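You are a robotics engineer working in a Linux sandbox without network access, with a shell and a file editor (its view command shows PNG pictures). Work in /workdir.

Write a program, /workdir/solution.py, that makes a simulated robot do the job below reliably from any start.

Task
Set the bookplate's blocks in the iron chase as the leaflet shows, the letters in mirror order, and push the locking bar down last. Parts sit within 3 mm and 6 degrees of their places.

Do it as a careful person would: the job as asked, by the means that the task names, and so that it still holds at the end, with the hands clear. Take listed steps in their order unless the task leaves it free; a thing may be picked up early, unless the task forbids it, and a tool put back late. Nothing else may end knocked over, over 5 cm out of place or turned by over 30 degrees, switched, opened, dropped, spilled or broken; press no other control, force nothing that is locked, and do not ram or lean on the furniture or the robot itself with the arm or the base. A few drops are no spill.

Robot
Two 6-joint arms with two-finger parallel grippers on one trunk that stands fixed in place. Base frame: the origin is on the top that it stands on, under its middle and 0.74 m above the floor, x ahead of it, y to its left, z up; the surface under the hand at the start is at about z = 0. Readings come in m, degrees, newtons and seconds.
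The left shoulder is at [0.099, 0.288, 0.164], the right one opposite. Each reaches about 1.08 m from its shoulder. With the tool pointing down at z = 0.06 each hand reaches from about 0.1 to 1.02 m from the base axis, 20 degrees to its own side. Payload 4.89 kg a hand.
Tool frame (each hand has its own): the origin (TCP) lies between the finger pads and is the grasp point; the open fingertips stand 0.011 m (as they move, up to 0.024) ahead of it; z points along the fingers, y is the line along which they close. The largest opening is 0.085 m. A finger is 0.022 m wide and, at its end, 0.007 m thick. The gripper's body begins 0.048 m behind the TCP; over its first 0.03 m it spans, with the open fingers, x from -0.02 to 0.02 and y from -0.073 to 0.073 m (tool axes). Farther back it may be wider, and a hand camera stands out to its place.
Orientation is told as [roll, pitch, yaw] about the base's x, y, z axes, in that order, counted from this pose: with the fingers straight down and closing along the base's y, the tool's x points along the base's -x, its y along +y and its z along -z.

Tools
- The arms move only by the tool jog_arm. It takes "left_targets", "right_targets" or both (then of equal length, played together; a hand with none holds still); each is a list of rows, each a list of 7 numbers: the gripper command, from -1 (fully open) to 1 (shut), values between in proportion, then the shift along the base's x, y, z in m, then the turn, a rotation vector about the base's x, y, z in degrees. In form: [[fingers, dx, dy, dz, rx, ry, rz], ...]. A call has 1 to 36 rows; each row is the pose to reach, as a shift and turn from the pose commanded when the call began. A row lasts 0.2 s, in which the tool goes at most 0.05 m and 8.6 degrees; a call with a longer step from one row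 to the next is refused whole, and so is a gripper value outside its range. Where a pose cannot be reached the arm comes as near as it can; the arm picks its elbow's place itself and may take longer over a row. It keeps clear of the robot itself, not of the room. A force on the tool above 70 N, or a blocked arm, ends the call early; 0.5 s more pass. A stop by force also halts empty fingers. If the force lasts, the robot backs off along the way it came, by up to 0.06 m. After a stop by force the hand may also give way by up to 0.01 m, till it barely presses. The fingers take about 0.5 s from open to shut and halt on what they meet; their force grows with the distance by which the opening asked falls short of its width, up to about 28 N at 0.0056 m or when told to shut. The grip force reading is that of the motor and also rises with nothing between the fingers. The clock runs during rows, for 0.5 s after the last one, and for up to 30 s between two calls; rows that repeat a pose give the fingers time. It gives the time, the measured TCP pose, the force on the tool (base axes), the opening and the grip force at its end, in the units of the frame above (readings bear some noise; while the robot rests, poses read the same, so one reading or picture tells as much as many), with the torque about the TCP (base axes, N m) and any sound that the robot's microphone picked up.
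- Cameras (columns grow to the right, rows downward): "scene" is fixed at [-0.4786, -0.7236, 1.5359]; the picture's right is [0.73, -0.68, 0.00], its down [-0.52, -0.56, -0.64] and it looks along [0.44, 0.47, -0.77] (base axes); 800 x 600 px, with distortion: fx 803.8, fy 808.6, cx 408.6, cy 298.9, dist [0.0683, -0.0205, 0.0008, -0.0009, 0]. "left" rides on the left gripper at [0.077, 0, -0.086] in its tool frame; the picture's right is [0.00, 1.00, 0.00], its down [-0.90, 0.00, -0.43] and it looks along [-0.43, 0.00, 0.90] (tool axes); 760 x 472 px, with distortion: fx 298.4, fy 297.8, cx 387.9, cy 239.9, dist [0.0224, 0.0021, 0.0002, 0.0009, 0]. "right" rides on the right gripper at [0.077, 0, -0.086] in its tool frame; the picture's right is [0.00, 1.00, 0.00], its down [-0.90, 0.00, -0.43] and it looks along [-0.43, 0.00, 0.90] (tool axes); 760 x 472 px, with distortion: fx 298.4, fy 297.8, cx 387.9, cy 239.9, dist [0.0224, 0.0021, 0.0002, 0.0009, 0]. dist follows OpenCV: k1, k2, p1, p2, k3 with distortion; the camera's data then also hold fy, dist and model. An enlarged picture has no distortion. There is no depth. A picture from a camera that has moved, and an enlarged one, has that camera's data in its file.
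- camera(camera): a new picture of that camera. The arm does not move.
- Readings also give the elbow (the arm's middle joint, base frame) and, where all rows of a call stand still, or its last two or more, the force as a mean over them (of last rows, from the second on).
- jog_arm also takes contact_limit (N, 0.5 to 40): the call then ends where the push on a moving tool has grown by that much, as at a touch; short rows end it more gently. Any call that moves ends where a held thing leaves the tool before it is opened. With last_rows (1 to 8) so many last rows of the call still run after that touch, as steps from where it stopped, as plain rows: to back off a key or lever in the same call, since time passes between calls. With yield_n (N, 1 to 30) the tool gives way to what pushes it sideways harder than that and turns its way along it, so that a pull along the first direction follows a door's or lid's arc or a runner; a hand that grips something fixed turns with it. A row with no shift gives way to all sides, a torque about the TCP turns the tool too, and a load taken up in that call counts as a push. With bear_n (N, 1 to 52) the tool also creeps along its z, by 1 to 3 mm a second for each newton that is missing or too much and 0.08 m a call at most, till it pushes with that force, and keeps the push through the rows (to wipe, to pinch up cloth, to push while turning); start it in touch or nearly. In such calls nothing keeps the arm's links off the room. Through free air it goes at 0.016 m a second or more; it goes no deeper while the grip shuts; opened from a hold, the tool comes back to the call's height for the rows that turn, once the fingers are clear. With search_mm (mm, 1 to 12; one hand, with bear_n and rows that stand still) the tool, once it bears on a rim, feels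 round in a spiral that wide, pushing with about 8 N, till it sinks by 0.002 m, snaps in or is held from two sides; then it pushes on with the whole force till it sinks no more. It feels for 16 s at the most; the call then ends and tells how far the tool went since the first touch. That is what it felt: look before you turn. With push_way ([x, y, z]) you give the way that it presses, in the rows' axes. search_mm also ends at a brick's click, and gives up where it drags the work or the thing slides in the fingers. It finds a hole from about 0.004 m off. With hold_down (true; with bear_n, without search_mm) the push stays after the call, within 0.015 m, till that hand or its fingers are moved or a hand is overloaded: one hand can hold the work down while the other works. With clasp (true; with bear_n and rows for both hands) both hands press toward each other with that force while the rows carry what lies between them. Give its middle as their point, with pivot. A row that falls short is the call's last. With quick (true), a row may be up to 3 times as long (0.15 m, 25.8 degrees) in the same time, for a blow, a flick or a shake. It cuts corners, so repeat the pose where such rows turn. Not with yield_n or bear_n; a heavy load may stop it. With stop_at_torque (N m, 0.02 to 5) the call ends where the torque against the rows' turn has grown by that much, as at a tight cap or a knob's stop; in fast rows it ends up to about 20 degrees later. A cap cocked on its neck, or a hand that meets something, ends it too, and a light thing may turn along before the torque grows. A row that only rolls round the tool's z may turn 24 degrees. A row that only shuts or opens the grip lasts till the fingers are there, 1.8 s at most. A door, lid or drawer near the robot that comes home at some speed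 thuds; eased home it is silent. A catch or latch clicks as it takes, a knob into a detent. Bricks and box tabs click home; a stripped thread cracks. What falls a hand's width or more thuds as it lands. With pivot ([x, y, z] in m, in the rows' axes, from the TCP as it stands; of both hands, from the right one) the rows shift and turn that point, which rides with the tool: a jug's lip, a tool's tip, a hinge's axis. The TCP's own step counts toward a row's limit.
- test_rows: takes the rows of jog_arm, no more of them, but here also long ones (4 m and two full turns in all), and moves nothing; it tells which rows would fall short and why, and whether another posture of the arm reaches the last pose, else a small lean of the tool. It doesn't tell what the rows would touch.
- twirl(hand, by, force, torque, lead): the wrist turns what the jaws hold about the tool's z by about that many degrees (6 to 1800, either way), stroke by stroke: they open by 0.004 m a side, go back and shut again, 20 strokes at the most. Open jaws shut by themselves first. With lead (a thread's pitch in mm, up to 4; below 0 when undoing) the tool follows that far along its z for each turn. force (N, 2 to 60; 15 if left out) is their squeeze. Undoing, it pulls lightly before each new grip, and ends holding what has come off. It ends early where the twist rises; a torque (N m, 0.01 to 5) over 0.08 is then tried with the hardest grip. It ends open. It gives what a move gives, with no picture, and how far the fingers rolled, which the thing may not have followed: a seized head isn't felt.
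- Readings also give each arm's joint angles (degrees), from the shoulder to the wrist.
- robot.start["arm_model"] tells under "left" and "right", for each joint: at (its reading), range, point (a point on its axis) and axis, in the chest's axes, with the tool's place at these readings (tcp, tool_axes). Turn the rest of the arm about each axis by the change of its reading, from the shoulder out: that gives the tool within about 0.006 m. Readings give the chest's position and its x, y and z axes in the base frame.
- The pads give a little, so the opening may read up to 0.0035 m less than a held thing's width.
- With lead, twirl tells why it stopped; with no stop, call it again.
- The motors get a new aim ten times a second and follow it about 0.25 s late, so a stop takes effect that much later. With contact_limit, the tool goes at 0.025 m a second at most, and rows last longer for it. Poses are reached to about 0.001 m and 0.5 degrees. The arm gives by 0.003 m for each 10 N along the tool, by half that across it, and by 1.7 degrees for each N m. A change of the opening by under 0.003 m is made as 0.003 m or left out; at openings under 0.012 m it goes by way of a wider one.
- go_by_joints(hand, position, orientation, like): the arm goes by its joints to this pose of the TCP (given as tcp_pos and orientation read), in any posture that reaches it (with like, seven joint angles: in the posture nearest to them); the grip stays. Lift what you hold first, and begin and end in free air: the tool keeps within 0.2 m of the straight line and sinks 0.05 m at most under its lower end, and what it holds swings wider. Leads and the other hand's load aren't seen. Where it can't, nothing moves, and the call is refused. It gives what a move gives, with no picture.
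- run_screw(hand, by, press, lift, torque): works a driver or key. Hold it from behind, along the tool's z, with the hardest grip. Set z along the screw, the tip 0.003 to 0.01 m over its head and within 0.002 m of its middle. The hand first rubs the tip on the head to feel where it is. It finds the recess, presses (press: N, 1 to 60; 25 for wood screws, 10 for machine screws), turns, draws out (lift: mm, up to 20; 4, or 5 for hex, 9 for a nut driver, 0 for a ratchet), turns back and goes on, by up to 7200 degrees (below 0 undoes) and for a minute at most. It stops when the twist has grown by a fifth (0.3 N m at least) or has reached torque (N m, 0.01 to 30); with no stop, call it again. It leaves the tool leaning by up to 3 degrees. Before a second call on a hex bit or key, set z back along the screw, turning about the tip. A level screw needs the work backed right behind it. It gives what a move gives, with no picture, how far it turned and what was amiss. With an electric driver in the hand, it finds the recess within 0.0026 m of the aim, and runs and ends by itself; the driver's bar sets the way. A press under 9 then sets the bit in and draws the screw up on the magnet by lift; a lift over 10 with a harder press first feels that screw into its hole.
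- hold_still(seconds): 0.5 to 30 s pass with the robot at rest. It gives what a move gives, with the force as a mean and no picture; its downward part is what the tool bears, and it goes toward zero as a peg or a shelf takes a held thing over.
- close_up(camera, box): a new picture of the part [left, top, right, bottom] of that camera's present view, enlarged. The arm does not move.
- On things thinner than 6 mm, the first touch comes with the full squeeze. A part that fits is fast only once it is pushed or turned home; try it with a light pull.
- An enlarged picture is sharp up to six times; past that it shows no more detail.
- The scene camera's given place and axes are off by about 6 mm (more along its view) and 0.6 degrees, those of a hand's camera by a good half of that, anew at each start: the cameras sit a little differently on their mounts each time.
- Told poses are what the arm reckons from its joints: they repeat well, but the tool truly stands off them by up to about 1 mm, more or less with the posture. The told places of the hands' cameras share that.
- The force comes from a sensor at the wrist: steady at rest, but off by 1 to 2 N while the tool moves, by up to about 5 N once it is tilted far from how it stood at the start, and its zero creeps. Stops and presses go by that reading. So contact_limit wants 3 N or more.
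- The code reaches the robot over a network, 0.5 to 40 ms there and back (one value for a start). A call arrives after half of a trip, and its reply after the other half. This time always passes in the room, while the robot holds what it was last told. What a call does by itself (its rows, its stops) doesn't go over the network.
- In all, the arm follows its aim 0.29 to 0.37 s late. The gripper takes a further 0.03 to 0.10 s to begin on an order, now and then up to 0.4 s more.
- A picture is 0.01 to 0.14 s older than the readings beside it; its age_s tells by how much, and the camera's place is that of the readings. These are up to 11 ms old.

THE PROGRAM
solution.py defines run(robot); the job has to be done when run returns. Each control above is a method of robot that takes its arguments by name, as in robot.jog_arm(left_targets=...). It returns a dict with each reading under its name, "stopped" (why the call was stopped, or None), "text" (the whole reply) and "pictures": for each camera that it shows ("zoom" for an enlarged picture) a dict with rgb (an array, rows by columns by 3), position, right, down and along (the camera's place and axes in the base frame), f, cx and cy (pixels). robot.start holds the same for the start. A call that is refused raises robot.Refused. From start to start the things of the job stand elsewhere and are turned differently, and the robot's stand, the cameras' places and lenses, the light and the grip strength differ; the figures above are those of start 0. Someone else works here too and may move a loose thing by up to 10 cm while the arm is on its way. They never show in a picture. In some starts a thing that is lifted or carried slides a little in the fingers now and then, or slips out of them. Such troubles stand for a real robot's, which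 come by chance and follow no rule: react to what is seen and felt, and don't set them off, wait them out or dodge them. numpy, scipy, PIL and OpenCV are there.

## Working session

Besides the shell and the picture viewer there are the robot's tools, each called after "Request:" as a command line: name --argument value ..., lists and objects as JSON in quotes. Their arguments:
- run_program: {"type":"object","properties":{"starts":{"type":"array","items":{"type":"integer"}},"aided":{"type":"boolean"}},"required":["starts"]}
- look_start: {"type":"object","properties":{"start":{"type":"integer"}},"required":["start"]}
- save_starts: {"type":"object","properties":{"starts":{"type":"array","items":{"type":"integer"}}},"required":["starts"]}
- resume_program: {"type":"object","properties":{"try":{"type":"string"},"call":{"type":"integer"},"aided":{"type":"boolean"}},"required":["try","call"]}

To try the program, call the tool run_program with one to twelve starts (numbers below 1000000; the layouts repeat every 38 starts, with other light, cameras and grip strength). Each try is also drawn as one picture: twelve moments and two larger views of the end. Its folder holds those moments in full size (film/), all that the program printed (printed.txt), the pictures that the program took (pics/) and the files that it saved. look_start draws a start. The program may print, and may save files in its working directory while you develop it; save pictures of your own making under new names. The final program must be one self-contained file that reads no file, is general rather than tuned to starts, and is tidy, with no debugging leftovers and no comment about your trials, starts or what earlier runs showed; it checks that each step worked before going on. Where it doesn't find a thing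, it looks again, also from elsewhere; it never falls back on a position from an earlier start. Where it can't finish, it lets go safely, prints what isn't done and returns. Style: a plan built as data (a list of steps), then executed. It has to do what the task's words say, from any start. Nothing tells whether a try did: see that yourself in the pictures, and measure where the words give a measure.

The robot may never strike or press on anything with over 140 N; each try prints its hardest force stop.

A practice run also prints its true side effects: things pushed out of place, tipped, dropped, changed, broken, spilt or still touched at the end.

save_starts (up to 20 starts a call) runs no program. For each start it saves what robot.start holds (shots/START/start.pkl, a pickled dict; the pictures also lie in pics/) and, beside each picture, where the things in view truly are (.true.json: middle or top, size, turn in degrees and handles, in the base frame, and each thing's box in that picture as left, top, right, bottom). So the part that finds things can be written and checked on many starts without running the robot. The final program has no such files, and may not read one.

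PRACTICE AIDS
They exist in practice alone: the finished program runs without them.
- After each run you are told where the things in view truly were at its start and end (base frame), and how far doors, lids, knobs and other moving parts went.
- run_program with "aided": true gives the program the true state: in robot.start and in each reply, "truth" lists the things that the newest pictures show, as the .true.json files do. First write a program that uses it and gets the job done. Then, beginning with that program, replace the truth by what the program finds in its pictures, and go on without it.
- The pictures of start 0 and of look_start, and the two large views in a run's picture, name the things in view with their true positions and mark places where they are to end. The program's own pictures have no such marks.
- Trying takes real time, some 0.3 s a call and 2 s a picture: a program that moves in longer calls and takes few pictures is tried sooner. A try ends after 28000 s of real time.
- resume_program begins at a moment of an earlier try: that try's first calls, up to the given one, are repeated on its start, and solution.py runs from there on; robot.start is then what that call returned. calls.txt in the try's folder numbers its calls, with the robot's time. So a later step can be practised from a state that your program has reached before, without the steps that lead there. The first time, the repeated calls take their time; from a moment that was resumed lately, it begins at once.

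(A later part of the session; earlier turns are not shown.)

```bash
cd /workdir && cat src/a_base.py src/b_arm.py
```

```text
import functools
import itertools
import math
from dataclasses import dataclass

import cv2
import numpy as np
from scipy import ndimage
from scipy.spatial.distance import cdist
from scipy.spatial.transform import Rotation

MM = 0.001
X, Y, Z = np.eye(3)
TOOL_DOWN = np.diag([-1.0, 1.0, -1.0])


class Trouble(Exception):
    """A step did not work."""


# ----------------------------------------------------------------------------------------------
# Geometry
# ----------------------------------------------------------------------------------------------

def unit(v):
    return np.asarray(v, float) / np.linalg.norm(v)


def turn(axis, degrees):
    """Rotation matrix about an axis."""
    return cv2.Rodrigues(unit(axis) * math.radians(degrees))[0]


def rotvec(matrix):
    return Rotation.from_matrix(matrix).as_rotvec()


def angle_between(a, b):
    return math.degrees(math.acos(np.clip(unit(a) @ unit(b), -1, 1)))


def turning(a, b):
    """The shortest rotation that takes direction a to direction b."""
    axis = np.cross(a, b)
    return turn(axis if np.linalg.norm(axis) > 1e-9 else np.cross(a, [1, 0, 0.1]), angle_between(a, b))


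def compass(degrees):
    return np.array([math.cos(math.radians(degrees)), math.sin(math.radians(degrees)), 0])


def heading(v):
    return math.degrees(math.atan2(v[1], v[0]))


def wrap(degrees, period=360):
    return (degrees + period / 2) % period - period / 2


class Pose:
    """A rigid placement: position p and axes R (as columns)."""

    def __init__(self, p=(0, 0, 0), R=None):
        self.p = np.array(p, float)
        self.R = np.eye(3) if R is None else np.array(R, float)

    def __matmul__(self, other):
        return Pose(self.R @ other.p + self.p, self.R @ other.R)

    def __call__(self, points):
        return np.asarray(points) @ self.R.T + self.p

    def inv(self):
        return Pose(-self.R.T @ self.p, self.R.T)

    def shifted(self, by):
        return Pose(self.p + by, self.R)

    def nudged(self, step):
        """Moved by a shift and a rotation vector, both in its own axes."""
        return self @ Pose(step[:3], cv2.Rodrigues(np.array(step[3:6], float))[0])

    def degrees_to(self, other):
        return math.degrees(np.linalg.norm(rotvec(other.R @ self.R.T)))

    def between(self, other, share):
        spin = cv2.Rodrigues(rotvec(other.R @ self.R.T) * share)[0]
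        return Pose(self.p + (other.p - self.p) * share, spin @ self.R)

    @property
    def yaw(self):
        return heading(self.R[:, 0])

    @property
    def tilt(self):
        return angle_between(self.R[:, 2], Z)


class Chain:
    """Forward and inverse kinematics of one arm, from the robot's own arm model."""

    JOINTS = [0, 1, 3, 4, 5, 6]

    def __init__(self, start, side):
        model = start["arm_model"][side]
        chest = Pose(start["chest position"], np.array(start["chest axes"]).T)
        self.home = np.radians(model["at"])[self.JOINTS]
        self.range = np.radians(model["range"])[self.JOINTS]
        self.points = chest(model["point"])[self.JOINTS]
        self.axes = np.array([unit(chest.R @ model["axis"][j]) for j in self.JOINTS])
        axes = Rotation.from_matrix(np.array(model["tool_axes"]).T).as_matrix()
        self.tool = chest @ Pose(model["tcp"], axes)
        self.base = self.points[0] * [1, 1, 0]

    def forward(self, q):
        """The tool's pose, and a point and the axis of every joint."""
        R, t, points, axes = np.eye(3), np.zeros(3), [], []
        for point, axis, angle in zip(self.points, self.axes, q - self.home):
            points.append(R @ point + t)
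            axes.append(R @ axis)
            R = R @ cv2.Rodrigues(axis * angle)[0]
            t = points[-1] - R @ point
        return Pose(t, R) @ self.tool, np.array(points), np.array(axes)

    def balls(self, q):
        """The links as balls (x, y, z, radius): those at the base, and those that reach out."""
        tool, (hub, shoulder, elbow, wrist, bend, flange), _ = self.forward(q)
        knuckle = flange - 0.1 * tool.R[:, 2]

        def link(a, b, radius, count):
            return np.c_[np.linspace(a, b, count), np.full(count, radius)]

        return (np.r_[link(self.base + 0.01 * Z, hub + 0.02 * Z, 0.066, 6), link(hub, shoulder, 0.063, 4),
                      link(shoulder, elbow + shoulder - hub, 0.056, 9)],
                np.r_[link(elbow, wrist, 0.05, 7), link(wrist, bend, 0.055, 3),
                      link(bend, knuckle, 0.055, 3), link(knuckle, flange, 0.046, 3)])

    def solve(self, goal, near=None):
        """Joint angles for a tool pose, in the arm's usual posture or near a given one."""
        if near is None:
            q = self.home.copy()
            swing = wrap(heading(goal.p - self.base) - heading(self.tool.p - self.base))
            q[0] += math.radians(swing) * self.axes[0][2]
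            pose, _, axes = self.forward(q)
            roll = rotvec(goal.R @ pose.R.T) @ axes[5]
            q[5] += roll
        else:
            q = near.copy()
        for _ in range(40):
            pose, points, axes = self.forward(q)
            error = np.r_[goal.p - pose.p, 0.3 * rotvec(goal.R @ pose.R.T)]
            if np.linalg.norm(error) < 2e-5:
                break
            jacobian = np.c_[np.cross(axes, pose.p - points), 0.3 * axes].T
            step = np.linalg.solve(jacobian.T @ jacobian + 1e-5 * np.eye(6), jacobian.T @ error)
            q += step * min(1.0, 0.5 / np.abs(step).max())
        else:
            return None
        if near is None:
            q[5] = math.radians(wrap(math.degrees(q[5])))
        spare = np.radians([2, 2, 8, 3, 3, 3])
        inside = np.all(q > self.range[:, 0] + spare) and np.all(q < self.range[:, 1] - spare)
        return q if inside and math.sin(q[4]) > 0.25 else None


# ----------------------------------------------------------------------------------------------
# Arms and their cameras
# ----------------------------------------------------------------------------------------------

FULL_OPENING = 85 * MM
PAD_HALF_WIDTH = 11 * MM
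CAMERA = Pose([0.077, 0, -0.086], np.array([[0, 1, 0], unit([-0.903, 0, -0.43]),
                                            unit([-0.43, 0, 0.903])]).T)
SIGHT = unit([-0.14, 0, 0.99])  # a line of sight, in tool axes, that passes clear of the fingers
CAMERA_BALLS = np.array([[80, 0, -94, 30], [52, 0, -115, 22]]) * MM


def tip_lead(gap):
    """How far the fingertips stand ahead of the TCP at an opening."""
    return np.interp(gap / MM, [0, 17, 34, 38, 55, 85], [23.9, 24.3, 23.2, 22.9, 20.2, 10.9]) * MM


def gripper_balls(gap):
    """The gripper as balls (x, y, z, radius) in the tool's frame."""
    inner, tip = gap / MM / 2, tip_lead(gap) / MM
    finger = [(x, inner + y, tip - z, 0.3)
              for x in (-11, -5.5, 0, 5.5, 11) for y in (0.5, 7) for z in (0, 9, 20)]
    finger += [(x, inner + 3.5, tip - z, 4.5) for x in (-7, 0, 7) for z in range(4, 36, 7)]
    finger += [(0, inner + 14, tip - 42, 14), (0, inner + 17, tip - 58, 15),
               (0, 40, -76, 22), (0, 12, -70, 22)]
    body = [(0, 0, -100, 40), (0, 0, -130, 42)]
    return np.r_[finger, np.array(finger) * [1, -1, 1, 1], body] * MM


def carried(pose, balls):
    return np.c_[pose(balls[:, :3]), balls[:, 3]]


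def screened(eye, points, balls):
    """Whether any of the balls lies between the eye and each point."""
    rays, centres = np.reshape(points, (-1, 3)) - eye, balls[:, :3] - eye
    lengths = np.linalg.norm(rays, axis=1, keepdims=True)
    ahead = rays / lengths @ centres.T
    nearest = np.clip(ahead, 0, lengths)
    apart = np.sum(centres ** 2, axis=1) - 2 * nearest * ahead + nearest ** 2
    return np.any(apart < balls[:, 3] ** 2, axis=1).reshape(np.shape(points)[:-1])


class View:
    """An undistorted picture with the place of the hand camera that took it."""

    def __init__(self, picture, arm, screens):
        self.rgb = np.asarray(picture["rgb"], np.float32)
        self.f = picture["f"]
        self.centre = np.array([picture["cx"], picture["cy"]], float)
        axes = np.array([picture["right"], picture["down"], picture["along"]]).T
        self.told = Pose(picture["position"], Rotation.from_matrix(axes).as_matrix())
        self.arm, self.screens = arm, screens

    @property
    def pose(self):
        return self.told @ self.arm.mount_error

    def evidence(self):
        return colour_evidence(self.rgb)

    def project(self, points):
        local = self.pose.inv()(points)
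        return local[..., :2] / np.maximum(local[..., 2:], 1e-3) * self.f + self.centre

    def scale(self, point):
        """Pixels a metre at a point."""
        return self.f / max(0.02, self.pose.inv()(point)[2])

    def frames(self, points, border=0):
        at = self.project(points)
        size = np.array(self.rgb.shape[1::-1])
        return np.all((at > border) & (at < size - 1 - border), axis=-1)

    def sees(self, points, border=0):
        """Whether points lie in the picture and aren't hidden by the robot."""
        seen = self.frames(points, border)
        seen[seen] = ~screened(self.pose.p, points[seen], self.screens)
        return seen


class Arm:
    """One arm: its readings, its moves and its camera."""

    def __init__(self, robot, side):
        self.robot, self.side = robot, side
        self.sign = 1 if side == "left" else -1
        self.chain = Chain(robot.start, side)
        self.lens = robot.start["pictures"][side]
        self.mount_error = Pose()
        self.fingers = -1.0
        self.read(robot.start)

    def read(self, reply):
        axes = Rotation.from_euler("xyz", reply[self.side + "_orientation"], degrees=True)
        self.pose = Pose(reply[self.side + "_tcp_pos"], axes.as_matrix() @ TOOL_DOWN)
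        self.q = np.radians(reply[self.side + "_joint angles"])[Chain.JOINTS]
        self.gap = reply[self.side + "_finger_gap"]
        self.force = np.array(reply[self.side + "_wrist_force"])

    def rows(self, poses):
        """Rows for a list of poses; the turn runs on smoothly beyond half a turn."""
        rows, last = [], np.zeros(3)
        for pose in poses:
            spin = np.degrees(rotvec(pose.R @ self.pose.R.T))
            if spin.any():
                spin = min((spin + k * 360 * unit(spin) for k in (-1, 0, 1)),
                           key=lambda s: np.linalg.norm(s - last))
            last = spin
            rows.append([float(v) for v in (self.fingers, *(pose.p - self.pose.p), *spin)])
        return {self.side + "_targets": rows}

    def play(self, poses, **options):
        """Runs through the poses, one a row. Returns why the move was stopped, or None."""
        while poses:
            poses = self.line(self.pose, poses[0])[:-1] + poses
            count = 1
            while count < min(35, len(poses)) and self.pose.degrees_to(poses[count]) < 170:
                count += 1
            reply = self.robot.jog_arm(**self.rows(poses[:count] + [poses[count - 1]]), **options)
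            self.read(reply)
            if reply["stopped"]:
                return reply["stopped"]
            if np.linalg.norm(self.pose.p - poses[count - 1].p) > 6 * MM and "bear_n" not in options:
                return "the arm fell short"
            poses = poses[count:]
        return None

    def can_follow(self, poses):
        """Asks the robot whether every pose along a way is in reach."""
        picks = np.unique(np.round(np.linspace(0, len(poses) - 1, 36)).astype(int))
        try:
            text = self.robot.test_rows(**self.rows([poses[k] for k in picks]))["text"]
        except self.robot.Refused:
            return False
        return "fall short" not in text

    def move(self, goal, step=0.04):
        """Goes in a straight line."""
        stopped = self.play(self.line(self.pose, goal, step))
        if stopped:
            raise Trouble(stopped)

    def feel(self, goal, step=0.5 * MM, limit=3):
        """Goes in a straight line until it touches something. Returns whether it did."""
        return bool(self.play(self.line(self.pose, goal, step), contact_limit=limit))

    def open_to(self, gap):
        self.fingers = float(np.clip(1 - 2 * gap / FULL_OPENING, -1, 1))
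        self.play([self.pose] * 2)

    @staticmethod
    def line(start, goal, step=0.04):
        """Poses along a straight line."""
        count = max(1, math.ceil(max(np.linalg.norm(goal.p - start.p) / max(step, 1e-6),
                                     start.degrees_to(goal) / 8.3)))
        return [start.between(goal, k / count) for k in range(1, count + 1)]

    def sweep(self, start, q_start, goal, q_goal):
        """Poses and joint angles along a line in the joints, at evenly changing height."""
        count = 1
        while True:
            shares = np.linspace(0, 1, count + 1)
            angles = [q_start + s * (q_goal - q_start) for s in shares]
            poses = [self.chain.forward(q)[0] for q in angles]
            off_start, off_goal = start.p - poses[0].p, goal.p - poses[-1].p
            for s, pose in zip(shares, poses):
                pose.p += off_start * (1 - s) + off_goal * s
                pose.p[2] = start.p[2] * (1 - s) + goal.p[2] * s
            poses[0], poses[-1] = start, goal
            longest = max(max(np.linalg.norm(a.p - b.p) / 0.039, a.degrees_to(b) / 8)
                          for a, b in zip(poses, poses[1:]))
            if longest <= 1:
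                return poses[1:], angles[1:]
            count = max(count + 1, int(count * longest))

    @staticmethod
    def looking(target, eye, yaw):
        """The tool pose that puts the camera at eye, with the target in clear sight."""
        axes = turn(Z, yaw) @ TOOL_DOWN
        axes = turning(axes @ SIGHT, np.asarray(target) - eye) @ axes
        return Pose(eye - axes @ CAMERA.p, axes)

    def picture(self, target, span, screens):
        """An enlarged picture about a point, at least span high there."""
        local = (self.pose @ CAMERA).inv()(target)
        height, width = self.lens["rgb"].shape[:2]
        f = self.lens["f"]
        middle = local[:2] / local[2] * f + [self.lens["cx"], self.lens["cy"]]
        stretch = np.linalg.norm(local) / local[2]
        half = np.clip(span / 2 * f / local[2] * stretch, height / 12, height / 2)
        half = np.array([half * width / height, half])
        middle = np.clip(middle, half, [width, height] - half)
        box = [int(round(v)) for v in (*(middle - half), *(middle + half))]
        reply = self.robot.close_up(camera=self.side, box=box)
        return View(reply["pictures"]["zoom"], self,
                    np.r_[screens, carried(self.pose, gripper_balls(self.gap))])
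```

```bash
cd /workdir && cat src/d_fit.py src/e_shapes.py
```

```text
# ----------------------------------------------------------------------------------------------
# Fitting models to the edges in pictures
# ----------------------------------------------------------------------------------------------

WARM = np.array([1.0, 0.0, -1.0])    # wood against felt, board or iron
YELLOW = np.array([0.0, 1.0, -1.0])  # wood against black, red or glinting ink
GREY = np.array([0.8, -1.6, 0.8])    # iron against green felt


@dataclass
class Edges:
    """Points on a model's edges. Its tint falls when one steps off an edge along `out`."""
    points: np.ndarray
    along: np.ndarray
    out: np.ndarray
    tint: np.ndarray

    @staticmethod
    def between(starts, ends, outs, tint, spacing, margin=0.0):
        """Evenly spaced points on straight edges."""
        starts, ends = np.reshape(starts, (-1, 3)), np.reshape(ends, (-1, 3))
        lengths = np.linalg.norm(ends - starts, axis=1)
        counts = np.maximum(1, np.round((lengths - 2 * margin) / spacing)).astype(int)
        which = np.repeat(np.arange(len(counts)), counts)
        shares = (np.arange(len(which)) - (np.cumsum(counts) - counts)[which] + 0.5) / counts[which]
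        along = ((ends - starts) / lengths[:, None])[which]
        run = margin + shares * (lengths[which] - 2 * margin)
        return Edges(starts[which] + along * run[:, None], along,
                     np.reshape(outs, (-1, 3))[which], np.tile(tint, (len(which), 1)))

    def __add__(self, other):
        return Edges(*(np.r_[a, b] for a, b in zip(vars(self).values(), vars(other).values())))

    def __getitem__(self, which):
        return Edges(*(a[which] for a in vars(self).values()))


@dataclass
class Match:
    """Where a model's edge points were found in one view."""
    view: View
    points: np.ndarray
    normals: np.ndarray
    found: np.ndarray
    weights: np.ndarray

    def misses(self, pose):
        return np.sum((self.view.project(pose(self.points)) - self.found) * self.normals, axis=1)


def match_edges(view, shape, pose, reach):
    """Searches the picture across each edge point, up to reach (m) to either side."""
    edges = shape.edges(pose.inv()(view.pose.p))
    edges = edges[view.sees(pose(edges.points), 4)]
    if not len(edges.points):
        return None
    at = view.project(pose(edges.points))
    along = view.project(pose(edges.points + edges.along * 1e-4)) - at
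    along /= np.linalg.norm(along, axis=1, keepdims=True) + 1e-9
    normals = along[:, ::-1] * [1, -1]
    outward = view.project(pose(edges.points + edges.out * 1e-4)) - at
    normals *= np.sign(np.sum(normals * outward, axis=1, keepdims=True))

    scale = view.scale(pose.p)
    pixels = max(2.0, reach * scale)
    step = max(0.5, pixels / 16)
    across = np.arange(-math.ceil(pixels / step) - 4, math.ceil(pixels / step) + 5) * step
    colours = 0
    for slide in np.linspace(-0.4, 0.4, 5) * shape.spacing * scale:
        grid = np.float32((at + along * slide)[:, None] + normals[:, None] * across[:, None])
        colours = colours + cv2.remap(view.rgb, grid, None, cv2.INTER_LINEAR,
                                      borderMode=cv2.BORDER_REPLICATE) / 5
    tint = np.einsum("nmc,nc->nm", colours, edges.tint)
    light = colours.sum(axis=2) + 30
    hue_fall = -ndimage.gaussian_filter1d(tint / light, 1.6, axis=1, order=1, mode="nearest")
    fall = hue_fall if pixels > 3 else -ndimage.gaussian_filter1d(tint, 1.6, axis=1, order=1,
                                                                  mode="nearest")
    favour = np.exp(-0.5 * (across / pixels) ** 2) * (np.abs(across) <= pixels + step)
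    rows, best = np.arange(len(at)), np.clip((fall * favour).argmax(axis=1), 1, len(across) - 2)
    before, peak, after = (fall[rows, best + k] for k in (-1, 0, 1))
    fine = np.clip(0.5 * (after - before) / np.maximum(2 * peak - before - after, 1e-9), -1, 1)
    strength = np.clip((hue_fall[rows, best] - 0.002) / 0.008, 0, 1)
    weights = strength * (peak >= np.maximum(before, after) * 0.97)
    return Match(view, edges.points, normals, at + normals * (across[best] + fine * step)[:, None],
                 weights)


def solve_step(misses, weights, count, prior, tolerance):
    """One robust Gauss-Newton step. misses(step) and prior(step) give residuals."""
    probes = np.eye(count) * 1e-6
    base, held = misses(np.zeros(count)), prior(np.zeros(count))
    slope = np.array([misses(probe) - base for probe in probes]).T / 1e-6
    pull = np.array([prior(probe) - held for probe in probes]).T / 1e-6
    step = np.zeros(count)
    for _ in range(5):
        trust = weights / (1 + ((base + slope @ step) / tolerance) ** 2) ** 2 / tolerance ** 2
        step = -np.linalg.solve(slope.T @ (slope * trust[:, None]) + pull.T @ pull,
                                slope.T @ (base * trust) + pull.T @ held)
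    return step


FREE = (5 * MM, 5 * MM, 5 * MM, 10, 10, 10)
FLAT = (20 * MM, 20 * MM, 0.3 * MM, 0.01, 0.01, 20)


def fit_pose(shape, pose, views, reaches, leeway=FREE):
    """Refines a pose by the edges. Returns it with the share of edge points that agree.

    leeway tells how far it is expected to be off along and about its own axes (m, degrees).
    """
    first, leeway = pose, np.r_[leeway[:3], np.radians(leeway[3:])]
    matches = []
    for reach in reaches:
        matches = [m for m in (match_edges(v, shape, pose, reach) for v in views) if m]
        if not matches:
            return pose, 0.0

        def misses(step):
            moved = pose.nudged(step)
            return np.concatenate([m.misses(moved) for m in matches])

        def prior(step):
            off = first.inv() @ pose.nudged(step)
            return np.r_[off.p, cv2.Rodrigues(off.R)[0].ravel()] / leeway

        tolerance = max(1.2, 0.6 * reach * views[0].scale(pose.p))
        weights = np.concatenate([m.weights for m in matches])
        pose = pose.nudged(solve_step(misses, weights, 6, prior, tolerance))
    near = [(np.abs(m.misses(pose)) < max(1.0, 0.4 * MM * m.view.scale(pose.p)))
            & (m.weights > 0.2) for m in matches]
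    return pose, float(np.concatenate(near).mean())


# ----------------------------------------------------------------------------------------------
# Shapes of the parts
# ----------------------------------------------------------------------------------------------

PALE, BROWN, BLACK, RED = 1, 2, 3, 4  # colours of surfaces; 0 is the background

# Reliefs as they look from above, in 0.1 mm about the block's middle. "/" begins a hole.
GLYPHS = {
    "E": "-62,140 -68,122 -70,60 -66,50 -46,44 -44,-14 -48,-58 -60,-32 -76,-32 -80,-36 -74,-136 "
         "-70,-140 76,-140 84,-128 84,-118 76,-108 60,-104 52,-88 52,90 60,104 74,106 82,114 "
         "82,136 76,140 / 6,-18 10,-22 12,-100 4,-106 -26,-104 -40,-92 -48,-78 -48,-60 -40,-64 "
         "-26,-64 -12,-24 -4,-18 / -22,102 6,104 10,100 12,28 8,22 -4,22 -12,28 -18,38 -24,68 "
         "-40,72 -34,90",
    "X": "-94,140 -98,136 -96,110 -90,104 -76,102 -64,88 -40,50 -22,8 -72,-88 -84,-102 -102,-110 "
         "-102,-136 -96,-140 -10,-140 -6,-134 -6,-110 -20,-104 -24,-94 0,-48 8,-42 38,-92 34,-102 "
         "18,-106 14,-128 18,-138 100,-138 106,-130 104,-110 70,-90 24,-6 24,4 70,90 80,102 "
         "102,110 104,136 94,140 10,140 6,134 4,114 10,106 22,102 22,96 6,64 -6,50 -18,62 -34,94 "
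         "-30,102 -20,104 -14,112 -16,138 -22,142",
    "L": "68,144 -4,144 -16,138 -16,110 4,104 12,94 12,-90 -4,-102 -32,-96 -44,-80 -54,-36 -60,-28 "
         "-74,-32 -78,-44 -74,-56 -72,-132 -68,-140 64,-142 74,-136 74,-108 48,-94 48,90 58,106 "
         "70,106 74,110 76,132 74,140",
    "I": "-38,140 -46,134 -46,112 -28,102 -20,88 -18,-66 -22,-96 -26,-102 -46,-110 -48,-130 "
         "-46,-136 -38,-140 38,-140 46,-134 46,-112 28,-102 20,-88 18,66 22,96 26,102 46,110 "
         "48,130 46,136 38,140",
    "B": "-26,140 -58,122 -72,90 -72,48 -56,12 -74,-4 -88,-32 -90,-68 -80,-106 -52,-132 -32,-140 "
         "80,-140 86,-136 88,-112 80,-106 64,-102 56,-92 58,86 60,96 68,104 88,110 88,136 82,140 / "
         "-12,-12 12,-16 14,-22 12,-96 8,-102 -4,-104 -18,-102 -40,-84 -44,-74 -40,-30 -32,-20 / "
         "-8,104 8,104 14,96 10,26 -14,28 -24,36 -30,48 -28,88 -18,100",
    "R": "-24,136 -50,118 -58,106 -64,84 -64,42 -58,24 -42,0 -54,-30 -62,-78 -70,-94 -80,-90 "
         "-88,-92 -96,-102 -98,-112 -86,-130 -68,-140 -54,-142 -42,-136 -24,-104 -18,-54 -10,-28 "
         "4,-20 18,-20 24,-28 24,-92 6,-106 6,-132 14,-136 94,-136 98,-128 96,-106 74,-98 68,-90 "
         "64,10 66,94 74,104 96,110 96,134 90,140 -4,140 / -6,102 18,104 22,100 24,24 18,20 -6,22 "
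         "-18,32 -22,44 -24,80 -18,94",
    "S": "-54,140 -60,128 -56,44 -38,44 -26,88 -16,100 -4,106 12,106 22,98 28,84 28,66 10,42 "
         "-34,16 -58,-14 -68,-44 -68,-70 -60,-98 -46,-124 -22,-138 12,-138 36,-126 44,-128 50,-136 "
         "62,-136 66,-130 66,-38 62,-26 50,-26 44,-30 36,-76 26,-94 12,-104 -8,-106 -26,-90 "
         "-30,-58 -16,-36 34,-8 54,20 64,68 58,104 44,126 24,140 -8,140 -32,130 -42,140",}
HALF_FERN = ("6,-204 6,-176 10,-166 72,-154 104,-142 196,-92 106,-106 56,-126 8,-148 8,-110 60,-98 "
             "128,-76 200,-32 100,-48 8,-90 8,-52 54,-42 104,-26 188,22 104,10 10,-30 10,10 46,16 "
             "104,34 162,72 94,66 10,28 8,66 64,78 92,92 124,118 64,114 10,90 8,122 46,132 76,160 "
             "48,164 14,154 14,194 4,210")
PETAL = "40,96 38,136 32,168 20,188 0,196 -20,188 -32,168 -38,136"


def outlines(text):
    return [np.array([pair.split(",") for pair in loop.split()], float) * 0.1 * MM
            for loop in text.split("/")]


def circle(radius):
    angles = np.linspace(0, 2 * math.pi, 16, endpoint=False)
    return radius * np.c_[np.cos(angles), np.sin(angles)]


def rectangle(half_x, half_y):
    return np.array([[-1, -1], [1, -1], [1, 1], [-1, 1]]) * [half_x, half_y]


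def at_height(points, z):
    return np.c_[points, np.full(len(points), z)]


def fill(canvas, loops, colour):
    cv2.fillPoly(canvas, [np.int32(np.round(loop * 16)) for loop in loops], colour, shift=4)


@dataclass
class Crest:
    """A prism on top of a block, from low to high over its body."""
    loops: list
    low: float
    high: float
    colour: int


class Block:
    """A wooden box with a relief or a knob. Its frame lies in the middle of the box."""

    ROUNDING = 0.6 * MM

    def __init__(self, name, size, colour, crests=(), two_way=False):
        self.name, self.colour, self.crests, self.two_way = name, colour, crests, two_way
        self.half = np.array(size) * MM / 2
        self.corners = self.half * [[i, j, k] for i in (-1, 1) for j in (-1, 1) for k in (-1, 1)]
        self.top = self.half[2] + max([0] + [crest.high for crest in crests])
        self.radius = float(np.linalg.norm([*self.half[:2], self.top]))
        self.spacing = max(1.6 * MM, self.radius / 22)
        self.colours = sorted({colour} | {crest.colour for crest in crests})
        self.rims = [self.rim(crest) for crest in crests if crest.colour != colour]

    def rim(self, crest):
        """Edge points round the foot of an inked relief; `out` leads into the ink."""
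        starts = np.concatenate(crest.loops)
        ends = np.concatenate([np.roll(loop, -1, axis=0) for loop in crest.loops])
        outs = (ends - starts)[:, ::-1] * [1, -1]
        outs /= np.linalg.norm(outs, axis=1, keepdims=True)
        for k, probe in enumerate((starts + ends) / 2 + outs * 0.02 * MM):
            around = sum(cv2.pointPolygonTest(np.float32(loop / MM), tuple(probe / MM), False) > 0
                         for loop in crest.loops)
            outs[k] *= 1 if around % 2 else -1
        long = np.linalg.norm(ends - starts, axis=1) > 0.9 * MM
        return Edges.between(at_height(starts[long], self.half[2]), at_height(ends[long], self.half[2]),
                             at_height(outs[long], 0), YELLOW, self.spacing), crest.high

    def paint(self, canvas, project, eye):
        """Paints its colours as seen from eye. project takes its own points to the canvas."""
        def paint_body():
            fill(canvas, [cv2.convexHull(np.float32(project(self.corners)))[:, 0]], self.colour)

        if eye[2] > self.half[2]:
            paint_body()
        for crest in self.crests:
            ends = np.cumsum([len(loop) for loop in crest.loops])[:-1]
            points = np.concatenate(crest.loops)
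            low, high = (project(at_height(points, self.half[2] + z)) for z in (crest.low, crest.high))
            layers = 2 + int(np.linalg.norm(high[0] - low[0]) / 1.5)
            for share in np.linspace(0, 1, min(layers, 12)):
                fill(canvas, np.split(low + share * (high - low), ends), crest.colour)
        if eye[2] <= self.half[2]:
            paint_body()

    def silhouette(self, eye):
        starts, ends, outs = [], [], []
        for k, along in enumerate(np.eye(3)):
            i, j = (k + 1) % 3, (k + 2) % 3
            for a, b in ((-1, -1), (-1, 1), (1, -1), (1, 1)):
                if (a * eye[i] > self.half[i]) != (b * eye[j] > self.half[j]):
                    corner = a * np.eye(3)[i] + b * np.eye(3)[j]
                    middle = corner * (self.half - self.ROUNDING)
                    out = unit(np.cross(along, eye - middle))
                    out *= np.sign(out @ corner)
                    middle = middle + out * self.ROUNDING
                    starts.append(middle - along * self.half[k])
                    ends.append(middle + along * self.half[k])
                    outs.append(out)
        return Edges.between(starts, ends, outs, WARM, self.spacing, 1 * MM)

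    def edges(self, eye):
        """The points where, seen from eye, its wood borders on something else."""
        edges = self.silhouette(eye)
        for rim, high in self.rims if eye[2] > self.top else ():
            hidden = np.sum((eye - rim.points) * rim.out, axis=1) > 0
            edges += Edges(rim.points + np.outer(hidden, Z * high), rim.along, rim.out, rim.tint)
        size = 300
        sight = unit(eye)
        right = unit(np.cross(sight, [0.6, 0.7, 0.1]))
        axes = np.array([right, np.cross(sight, right)]).T * size / (2.4 * self.radius)

        def project(points):
            rays = points - eye
            return rays @ axes * (np.linalg.norm(eye) / -(rays @ sight))[:, None] + size / 2

        canvas = np.zeros((size, size), np.uint8)
        self.paint(canvas, project, eye)
        at = project(edges.points)
        across = (project(edges.points + edges.along * MM) - at)[:, ::-1] * [1, -1]
        across *= np.sign(np.sum(across * (project(edges.points + edges.out * MM) - at), axis=1))[:, None]
        across *= max(2.2, 0.7 * MM * size / (2.4 * self.radius)) / (np.linalg.norm(across, axis=1, keepdims=True) + 1e-9)
        inside, outside = (canvas[tuple(np.int32(np.clip(np.round(p), 0, size - 1)).T[::-1])]
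                           for p in (at - across, at + across))
        return edges[(inside == self.colour) & (outside != self.colour)]


def inked(name, size, loops, ink, two_way=False):
    return Block(name, (*size, 20), PALE, [Crest(loops, 0, 3 * MM, ink)], two_way)


def make_blocks():
    widths = {"E": 19.05, "X": 23.7, "L": 17.65, "I": 12.1, "B": 20.45, "R": 22.0, "S": 16.1}
    blocks = [inked(name, (width, 34), outlines(GLYPHS[name]), BLACK, two_way=name == "I")
              for name, width in widths.items()]
    half = outlines(HALF_FERN)[0]
    fern = [np.r_[half, half[::-1] * [-1, 1]], rectangle(26.7 * MM, 23.7 * MM),
            rectangle(25.4 * MM, 22.3 * MM)]
    petals = np.concatenate([outlines(PETAL)[0] @ turn(Z, 45 * k)[:2, :2].T for k in range(8)])
    knob = [Crest([circle(5 * MM)], 0, 13 * MM, PALE), Crest([circle(8 * MM)], 13 * MM, 26 * MM, PALE)]
    blocks += [inked("fern", (58, 52), fern, BLACK),
               inked("flower", (49.3, 52), [petals, circle(3.1 * MM)], RED, two_way=True),
               Block("space", (13.7, 34, 20), BROWN, two_way=True),
               Block("strip", (157, 14, 14), BROWN, two_way=True),
               Block("bar", (157, 20, 14), PALE, knob, two_way=True)]
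    return {block.name: block for block in blocks}


BLOCKS = make_blocks()
```

```bash
cd /workdir && cat src/f_find.py src/g_room.py
```

```text
# ----------------------------------------------------------------------------------------------
# Recognising parts
# ----------------------------------------------------------------------------------------------

def ramp(values, zero, one):
    return np.clip((values - zero) / (one - zero), 0, 1)


def tones(rgb):
    """Brightness, two hues, and how much like wood and like felt each pixel looks."""
    red, green, blue = np.moveaxis(cv2.GaussianBlur(rgb, (0, 0), 1.0), 2, 0)
    light = red + green + blue + 30
    warm, yellow = (red - blue) / light, (green - blue) / light
    wood = ramp(warm * (1 + 2 * ramp(light, 550, 750)), 0.07, 0.14)
    return light, warm, yellow, wood, ramp(yellow - 0.55 * warm, 0.02, 0.05)


def colour_evidence(rgb):
    """How well each pixel fits PALE, BROWN, BLACK and RED, from -1 to 1."""
    light, warm, yellow, wood, felt = tones(rgb)
    ruddy = ramp(0.46 * warm - yellow, 0.05, 0.08)
    brown = ramp(0.46 * warm - yellow, -0.005, 0.015)
    return np.dstack([wood * (2 - 1.2 * brown - 0.8 * ruddy) - 1,
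                      wood * (0.9 + 1.1 * brown - 2 * ruddy) - 1,
                      (1 + ramp(light, 300, 200)) * (1 - np.maximum(wood, felt)) - 1,
                      2 * wood * ruddy - 1]).astype(np.float32)


@dataclass(eq=False)
class Part:
    """A block at a place. score is the area (mm²) of the pictures that it explains."""
    block: Block
    pose: Pose
    score: float = 0.0
    fit: float = 0.0    # the share of its edges that was found
    likeness: float = 0.0  # how well its colours agree, up to 1
    flat: bool = False

    @property
    def corners(self):
        return self.pose(self.block.corners)

    @property
    def upright(self):
        return self.pose.tilt < 40

    def same_reading(self, other):
        """Whether both tell the same block, turned the same way."""
        turns = [0, 180] if self.block.two_way else [0]
        return self.block is other.block and any(
            (self.pose @ Pose(R=turn(Z, t))).degrees_to(other.pose) < 25 for t in turns)


class Patch:
    """The colour evidence of a view round a point, at a chosen pitch."""

    def __init__(self, view, centre, reach, pitch, known=()):
        zoom = 1 / (pitch * view.scale(centre))
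        self.eye, self.area, half = view.pose.p, (pitch / MM) ** 2, round(reach / pitch)
        warp = np.c_[np.eye(2) * zoom, half - view.project(centre) * zoom]
        lens = np.array([[view.f, 0, view.centre[0]], [0, view.f, view.centre[1]], [0, 0, 1]])
        inverse = view.pose.inv()
        self.matrix = np.r_[warp, [Z]] @ lens @ np.c_[inverse.R, inverse.p]
        smooth = cv2.blur(view.evidence, (2 * int(0.5 / zoom) + 1,) * 2)
        self.evidence = cv2.warpAffine(smooth, warp, (2 * half + 1,) * 2)
        for part in known:
            if view.frames(part.pose.p, -300):
                taken = self.painted(part.block, part.pose) > 0
                self.evidence[taken] = np.minimum(self.evidence[taken], 0)

    def project(self, points, pose=Pose()):
        at = points @ (self.matrix[:, :3] @ pose.R).T + self.matrix @ np.r_[pose.p, 1]
        return at[..., :2] / at[..., 2:]

    def painted(self, block, pose):
        canvas = np.zeros(self.evidence.shape[:2], np.uint8)
        block.paint(canvas, lambda points: self.project(points, pose), pose.inv()(self.eye))
        return canvas

    def score(self, block, pose):
        canvas = self.painted(block, pose)
        return self.area * sum(self.evidence[:, :, c - 1][canvas == c].sum() for c in block.colours)

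    def likeness(self, block, pose):
        return self.score(block, pose) / self.area / max(1, np.count_nonzero(self.painted(block, pose)))

    def scores(self, block, poses, shifts):
        """A table of scores for several poses, each moved by several shifts in whole pixels."""
        margin = np.abs(shifts).max()
        canvases = np.array([self.painted(block, pose)[margin:-margin, margin:-margin] for pose in poses])
        total = 0
        for c in block.colours:
            windows = np.lib.stride_tricks.sliding_window_view(self.evidence[:, :, c - 1], canvases.shape[1:])
            used = np.any(canvases == c, axis=0)
            windows = windows[shifts[:, 1] + margin, shifts[:, 0] + margin][:, used]
            total = total + np.float32(canvases[:, used] == c) @ windows.T
        return self.area * total


def restings(block):
    """The ways a block may lie: its axes, the height of its middle, and its period in yaw."""
    ups = [Z, X, Y] + ([] if block.two_way else [-X, -Y]) + ([-Z] if block.crests else [])
    for up in ups:
        height = block.top if up[2] < 0 else np.abs(up) @ block.half
        if height < 2.9 * block.half[up == 0].min() and not (block.name == "strip" and up[1]):
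            axes = turn(X, 90 - 90 * up[2]) if up[2] else turn(np.cross(up, Z), 90)
            yield axes, height, 180 if not block.crests or block.two_way and up[2] else 360
    if block.rims:
        for axis in [X, Y] + ([] if block.two_way else [-X, -Y]):
            yield turn(axis, min(20, 0.55 / block.radius)), block.half[2], 360


def guesses(block, views, spot, play, known):
    """The best placements of a block near a spot, from a coarse search."""
    pitch = min(2.2 * MM, block.radius / 19)
    middle = np.array([spot[0], spot[1], 0.014])
    patches = [Patch(view, middle, 1.1 * block.radius + 1.3 * play + 8 * MM, pitch, known)
               for view in views]
    steps = np.arange(-play, play + 1e-6, pitch)
    offsets = np.array([(x, y, z) for x in steps for y in steps for z in (0, 4 * MM, 8 * MM)])
    rings = [[Pose([spot[0], spot[1], height], turn(Z, yaw) @ axes)
              for yaw in np.linspace(0, period, round(period * block.radius / 0.32), endpoint=False)]
             for axes, height, period in restings(block)]
    table = np.mean([patch.scores(block, sum(rings, []), np.int32(np.round(
        patch.project(middle + offsets) - patch.project(middle)))) for patch in patches], axis=0)
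    found = []
    for ring, rows in zip(rings, np.split(table, np.cumsum([len(ring) for ring in rings]))):
        best = rows.max(axis=1)
        for k in np.flatnonzero((best >= np.roll(best, 1)) & (best >= np.roll(best, -1))):
            found.append((Part(block, ring[k].shifted(offsets[rows[k].argmax()]), best[k]), patches))
    return found


def climb(part, patches):
    """Shifts and tilts a part about its top for as long as its score grows."""
    def score(pose):
        return np.mean([patch.score(part.block, pose) for patch in patches])

    pose, best = part.pose, score(part.pose)
    for shift in (1.5 * MM, 0.8 * MM):
        for _ in range(4):
            before = best
            for axis in np.r_[np.eye(3), -np.eye(3)]:
                top = Z * (pose(part.block.corners)[:, 2].max() - pose.p[2])
                spin = turn(axis, math.degrees(shift / part.block.radius) * (1 if axis[2] else 2))
                for moved in (pose.shifted(axis * shift), Pose(pose.p + top - spin @ top, spin @ pose.R)):
                    value = score(moved)
                    if value > best:
                        pose, best = moved, value
            if best == before:
                break
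    return Part(part.block, pose, best)


def fitted(block, pose, views, known=(), leeway=FREE):
    """Fits a block to the edges, and scores it finely."""
    pose, fit = fit_pose(block, pose, views, np.array([1.5, 1, 0.7, 0.5, 0.4]) * MM, leeway)
    patches = [Patch(view, pose.p, 1.1 * block.radius, block.radius / 100, known) for view in views]
    score = np.mean([patch.score(block, pose) for patch in patches])
    likeness = np.mean([patch.likeness(block, pose) for patch in patches])
    sunk = max(0.0, -pose(block.corners)[:, 2].min() - 2 * MM)
    return Part(block, pose, score * (1 + 0.25 * fit) * (1 - 20 * sunk), fit, likeness)


def levelled(part, grounds):
    """The nearest pose in which the part lies flat, at one of the heights of the ground."""
    axis = np.abs(part.pose.R[2]).argmax()
    up, half = part.pose.R[:, axis] * np.sign(part.pose.R[2, axis]), part.block.half[axis]
    top = part.pose.p + up * half
    ground = min(grounds, key=lambda height: abs(top[2] - 2 * half - height))
    return Pose([*top[:2], ground + half], turning(up, Z) @ part.pose.R)


def sharpen(part, views, known, grounds):
    """The part fitted to the edges: flat, unless a tilt explains the pictures clearly better."""
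    free = fitted(part.block, part.pose, views, known)
    pose = levelled(free, grounds)
    vertical = np.abs(pose.R[2]) > 0.5
    leeway = np.r_[np.where(vertical, 0.3 * MM, 10 * MM), np.where(vertical, 10, 0.01)]
    flat = fitted(part.block, pose, views, known, leeway)
    flat.flat = True
    return flat if flat.score > free.score * (0.88 if part.block.colour == BROWN else 0.95) else free


def distinct(parts, count):
    """The best few of (part, ...) entries, without repeats of one reading."""
    kept = []
    for entry in sorted(parts, key=lambda entry: -entry[0].score):
        if len(kept) < count and not any(entry[0].same_reading(other[0]) for other in kept):
            kept.append(entry)
    return kept


def recognise(views, spot, blocks, play, known, grounds):
    """The readings of what lies near a spot, the best first."""
    found = [g for block in blocks for g in guesses(block, views, spot, play, known)]
    found = (distinct([g for g in found if g[0].upright], 8)
             + distinct([g for g in found if not g[0].upright], 5))
    climbed = distinct([(climb(*guess),) for guess in found], 6)
    return sorted((sharpen(part, views, known, grounds) for part, in climbed), key=lambda part: -part.score)


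# ----------------------------------------------------------------------------------------------
# The table and what stands on it
# ----------------------------------------------------------------------------------------------

@dataclass
class Solid:
    """A box that the hand has to keep clear of."""
    pose: Pose
    half: np.ndarray

    @staticmethod
    def spanning(pose, *ranges):
        ranges = np.array(ranges, float)
        return Solid(pose @ Pose(ranges.mean(axis=1)), (ranges[:, 1] - ranges[:, 0]) / 2)

    @property
    def corners(self):
        return self.pose(self.half * [[i, j, k] for i in (-1, 1) for j in (-1, 1) for k in (-1, 1)])

    def distance(self, points):
        beyond = np.abs(self.pose.inv()(points)) - self.half
        return np.linalg.norm(np.maximum(beyond, 0), axis=-1) + np.minimum(beyond.max(axis=-1), 0)

    def covers(self, points):
        return np.all(np.abs(self.pose.inv()(points))[..., :2] < self.half[:2], axis=-1)


def solids_of(part):
    x, y, z = part.block.half
    solids = [Solid(part.pose, part.block.half)]
    for crest in part.block.crests:
        points = np.concatenate(crest.loops)
        solids.append(Solid.spanning(part.pose, *zip(points.min(axis=0), points.max(axis=0)),
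                                     (z + crest.low, z + crest.high)))
    return solids


class Chase:
    """The iron chase. Its x runs to the right and its y to the head, with the label at the foot."""

    OUTER = np.array([95.0, 76.6]) * MM
    INNER = np.array([79.0, 60.5]) * MM
    FLOOR, RIM = 6 * MM, 17 * MM
    CHAMFER = np.array([1.1, 2.4]) * MM
    LABEL = at_height(rectangle(22, 5.15) + [0, -68.65], 17.3) * MM
    spacing = 4 * MM

    @classmethod
    def edges(cls, eye):
        """The label's outline, and the outer rims that stand out against the felt."""
        edges = Edges.between(cls.LABEL, np.roll(cls.LABEL, -1, axis=0), [-Y, X, Y, -X], WARM,
                              cls.spacing, 1 * MM)
        for out in (X, -X, Y, -Y):
            half = np.abs(out[:2]) @ cls.OUTER
            if eye @ out < half - 2 * MM:
                away, up = max([(half - cls.CHAMFER[0], cls.RIM), (half, cls.RIM - cls.CHAMFER[1])],
                               key=lambda rim: (rim[0] - eye @ out) / (eye[2] - rim[1]))
                middle, along = out * away + Z * up, np.cross(Z, out) * 0.073
                edges += Edges.between(middle - along, middle + along, out, GREY, cls.spacing)
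        return edges

    @classmethod
    def solids(cls, pose):
        """The floor, then the four walls."""
        (x, y), (i, j), up = cls.OUTER, cls.INNER, (-0.02, cls.RIM)
        return [Solid.spanning(pose, *ranges) for ranges in (
            ((-x, x), (-y, y), (-0.02, cls.FLOOR)), ((-x, -i), (-y, y), up), ((i, x), (-y, y), up),
            ((-x, x), (-y, -j), up), ((-x, x), (j, y), up))]


def calibrate(arm, chase, views):
    """Finds the chase and the error of the camera's mount together. Returns the chase's pose."""
    for reach in np.array([8, 6, 4, 3, 2, 1, 1]) * MM:
        matches = [m for m in (match_edges(view, Chase, chase, reach) for view in views) if m]
        before = arm.mount_error

        def misses(step):
            arm.mount_error, moved = before.nudged(step[6:]), chase.nudged(step[:6])
            return np.concatenate([m.misses(moved) for m in matches])

        def prior(step):
            moved, error = chase.nudged(step[:6]), before.nudged(step[6:])
            return np.r_[moved.p[2] / 0.0005, moved.R[2, :2] / 0.001, error.p / 0.005,
                         rotvec(error.R) / 0.01]

        step = solve_step(misses, np.concatenate([m.weights for m in matches]), 12, prior,
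                          max(1.0, 0.6 * reach * views[0].scale(chase.p)))
        arm.mount_error, chase = before.nudged(step[6:]), chase.nudged(step[:6])
    return chase


class Chart:
    """The table from above, laid together from wide views."""

    PITCH = 2.5 * MM
    LOW = np.array([-0.02, -0.62])
    CELLS = np.stack(np.meshgrid(np.arange(280), np.arange(496)), -1) * PITCH + LOW
    FELT, IRON, WOOD, CLOTH, INK = range(5)

    def __init__(self, views):
        self.views = views

    @functools.lru_cache(maxsize=8)
    def laid(self, view, height):
        """The layers of one view, from 0 to 1, and the cells that it shows."""
        light, warm, _, wood, felt = tones(view.rgb)
        cloth = ramp(warm, -0.09, -0.14)
        iron = 1 - np.max([felt, wood, cloth], axis=0)
        layers = [felt, iron, wood, cloth, iron * ramp(light, 270, 210)]
        points = np.dstack([self.CELLS, np.full(self.CELLS.shape[:2], height)])
        seen = view.sees(points, 1)
        at = np.float32(view.project(points))
        laid = np.dstack([cv2.remap(cv2.blur(layer, (3, 3)), at, None, cv2.INTER_LINEAR)
                          for layer in np.float32(layers)])
        return laid * seen[..., None], seen

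    @functools.lru_cache(maxsize=4)
    def merged(self, height):
        """The mean of the views, from -1 to 1; 0 where nothing was seen."""
        laid, seen = map(sum, zip(*(self.laid(view, height) for view in self.views)))
        return np.float32((2 * laid - seen[..., None]) / np.maximum(seen, 1)[..., None])

    def cells(self, points):
        return (np.asarray(points)[..., :2] - self.LOW) / self.PITCH

    def locate(self, areas, yaws, height, allowed):
        """The best place for a pattern of (layer, weight, outline) areas, and how well it fits."""
        layers = self.merged(height)
        half = int(max(np.linalg.norm(outline, axis=1).max() for *_, outline in areas) / self.PITCH) + 1
        layers = np.pad(layers, ((half, half), (half, half), (0, 0)))
        best = (-1.0, None)
        for yaw in yaws:
            pattern = np.zeros((4, 2 * half + 1, 2 * half + 1), np.float32)
            for layer, weight, outline in areas:
                fill(pattern[layer], [outline @ turn(Z, yaw)[:2, :2].T / self.PITCH + half], weight)
            scores = sum(cv2.matchTemplate(layers[:, :, k], pattern[k], cv2.TM_CCORR)
                         for k in {layer for layer, *_ in areas}) / np.abs(pattern).sum()
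            cell = np.unravel_index(np.where(allowed, scores, -1).argmax(), allowed.shape)
            if scores[cell] > best[0]:
                best = (scores[cell], Pose([*self.CELLS[cell], 0], turn(Z, yaw)))
        return best

    def chase(self):
        areas = [(self.FELT, 1.5, rectangle(*Chase.OUTER + 8 * MM)), (self.FELT, -1, rectangle(*Chase.OUTER)),
                 (self.FELT, 0, rectangle(*Chase.INNER)), (self.IRON, 1, rectangle(*Chase.OUTER)),
                 (self.IRON, 0, rectangle(*Chase.INNER)), (self.IRON, 0, Chase.LABEL[:, :2]),
                 (self.WOOD, 8, Chase.LABEL[:, :2])]
        anywhere = np.ones(self.CELLS.shape[:2], bool)
        yaw = self.locate(areas, range(0, 360, 6), Chase.RIM, anywhere)[1].yaw
        return self.locate(areas, yaw + np.arange(-4, 5), Chase.RIM, anywhere)

    def board(self, half, allowed):
        areas = [(self.FELT, 2, rectangle(*half + 8 * MM)), (self.FELT, -1, rectangle(*half)),
                 (self.WOOD, 3, rectangle(*half)), (self.WOOD, 0, rectangle(*half - 4 * MM)),
                 (self.FELT, -0.2, rectangle(*half - 15 * MM))]
        score, pose = self.locate(areas, np.arange(-12, 12.1, 1.5), BOARD_HEIGHT, allowed)
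        return score, Solid.spanning(pose, (-half[0], half[0]), (-half[1], half[1]), (-0.02, BOARD_HEIGHT))

    def leaflet(self):
        """The sloping front of the leaflet, which stands at the far side of the work."""
        areas = [(self.FELT, 1, rectangle(0.02, 0.25)), (self.FELT, -1, rectangle(0.01, 0.21) + [0.01, 0])]
        score, pose = self.locate(areas, np.arange(-20, 20.1, 2), 0.0, self.CELLS[..., 0] > 0.38)
        slope = pose @ Pose(R=turn(Y, -63))
        return score, Solid.spanning(slope, (0, 0.3), (-0.215, 0.215), (-0.2, 0))

    def cloths(self):
        mask = np.uint8(self.merged(0.025)[:, :, self.CLOTH] > 0)
        mask = cv2.morphologyEx(mask, cv2.MORPH_CLOSE, disc(7))
        solids = []
        for outline in cv2.findContours(mask, cv2.RETR_EXTERNAL, cv2.CHAIN_APPROX_SIMPLE)[0]:
            if cv2.contourArea(outline) * self.PITCH ** 2 > 0.003:
                middle, size, yaw = cv2.minAreaRect(outline)
                pose = Pose([*np.array(middle) * self.PITCH + self.LOW, 0], turn(Z, yaw))
                solids.append(Solid(pose, np.r_[np.array(size) * self.PITCH / 2, 0.06]))
        return solids

    def blobs(self, explained, boards):
        """Middle, radius and area of each patch of wood that no solid or board's rim explains."""
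        height, wood = 0.016, np.zeros(self.CELLS.shape[:2], np.uint8)
        rims = np.zeros_like(wood)
        for board in boards:
            cv2.polylines(rims, [cv2.convexHull(np.int32(np.round(self.cells(board.corners))))], True, 1, 9)
        for view in self.views:
            laid, eye = self.laid(view, height)[0], view.pose.p
            mask = np.uint8(laid[:, :, self.WOOD] > 0.4)
            mask = cv2.dilate(mask, disc(1)) & (laid[:, :, self.WOOD] + laid[:, :, self.INK] > 0.5)
            for solid in explained:
                rays = solid.corners - eye
                shade = self.cells(eye + rays * (height - eye[2]) / np.minimum(rays[:, 2:], -0.05))
                hull = np.int32(np.round(cv2.convexHull(np.float32(shade))))
                cv2.fillPoly(mask, [hull], 0)
                cv2.polylines(mask, [hull], True, 0, 2)
            mask = cv2.morphologyEx(mask, cv2.MORPH_CLOSE, disc(2))
            thick, thicker = (cv2.morphologyEx(mask, cv2.MORPH_OPEN, np.ones((n, n), np.uint8)) for n in (3, 5))
            wood |= np.where(rims, thicker, thick)
        blobs = []
        for outline in cv2.findContours(wood, cv2.RETR_EXTERNAL, cv2.CHAIN_APPROX_NONE)[0]:
            middle, radius = cv2.minEnclosingCircle(outline)
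            area = cv2.contourArea(outline) * self.PITCH ** 2
            if area > 120 * MM ** 2 and radius * self.PITCH < 0.13:
                blobs.append((np.r_[np.array(middle) * self.PITCH + self.LOW, height], radius * self.PITCH, area))
        return sorted(blobs, key=lambda blob: -blob[2])


def disc(radius):
    return cv2.getStructuringElement(cv2.MORPH_ELLIPSE, (2 * radius + 1,) * 2)


BOARD_HEIGHT = 8 * MM
BOARDS = {1: np.array([0.12, 0.10]), -1: np.array([0.13, 0.10])}  # half sizes, left and right
```

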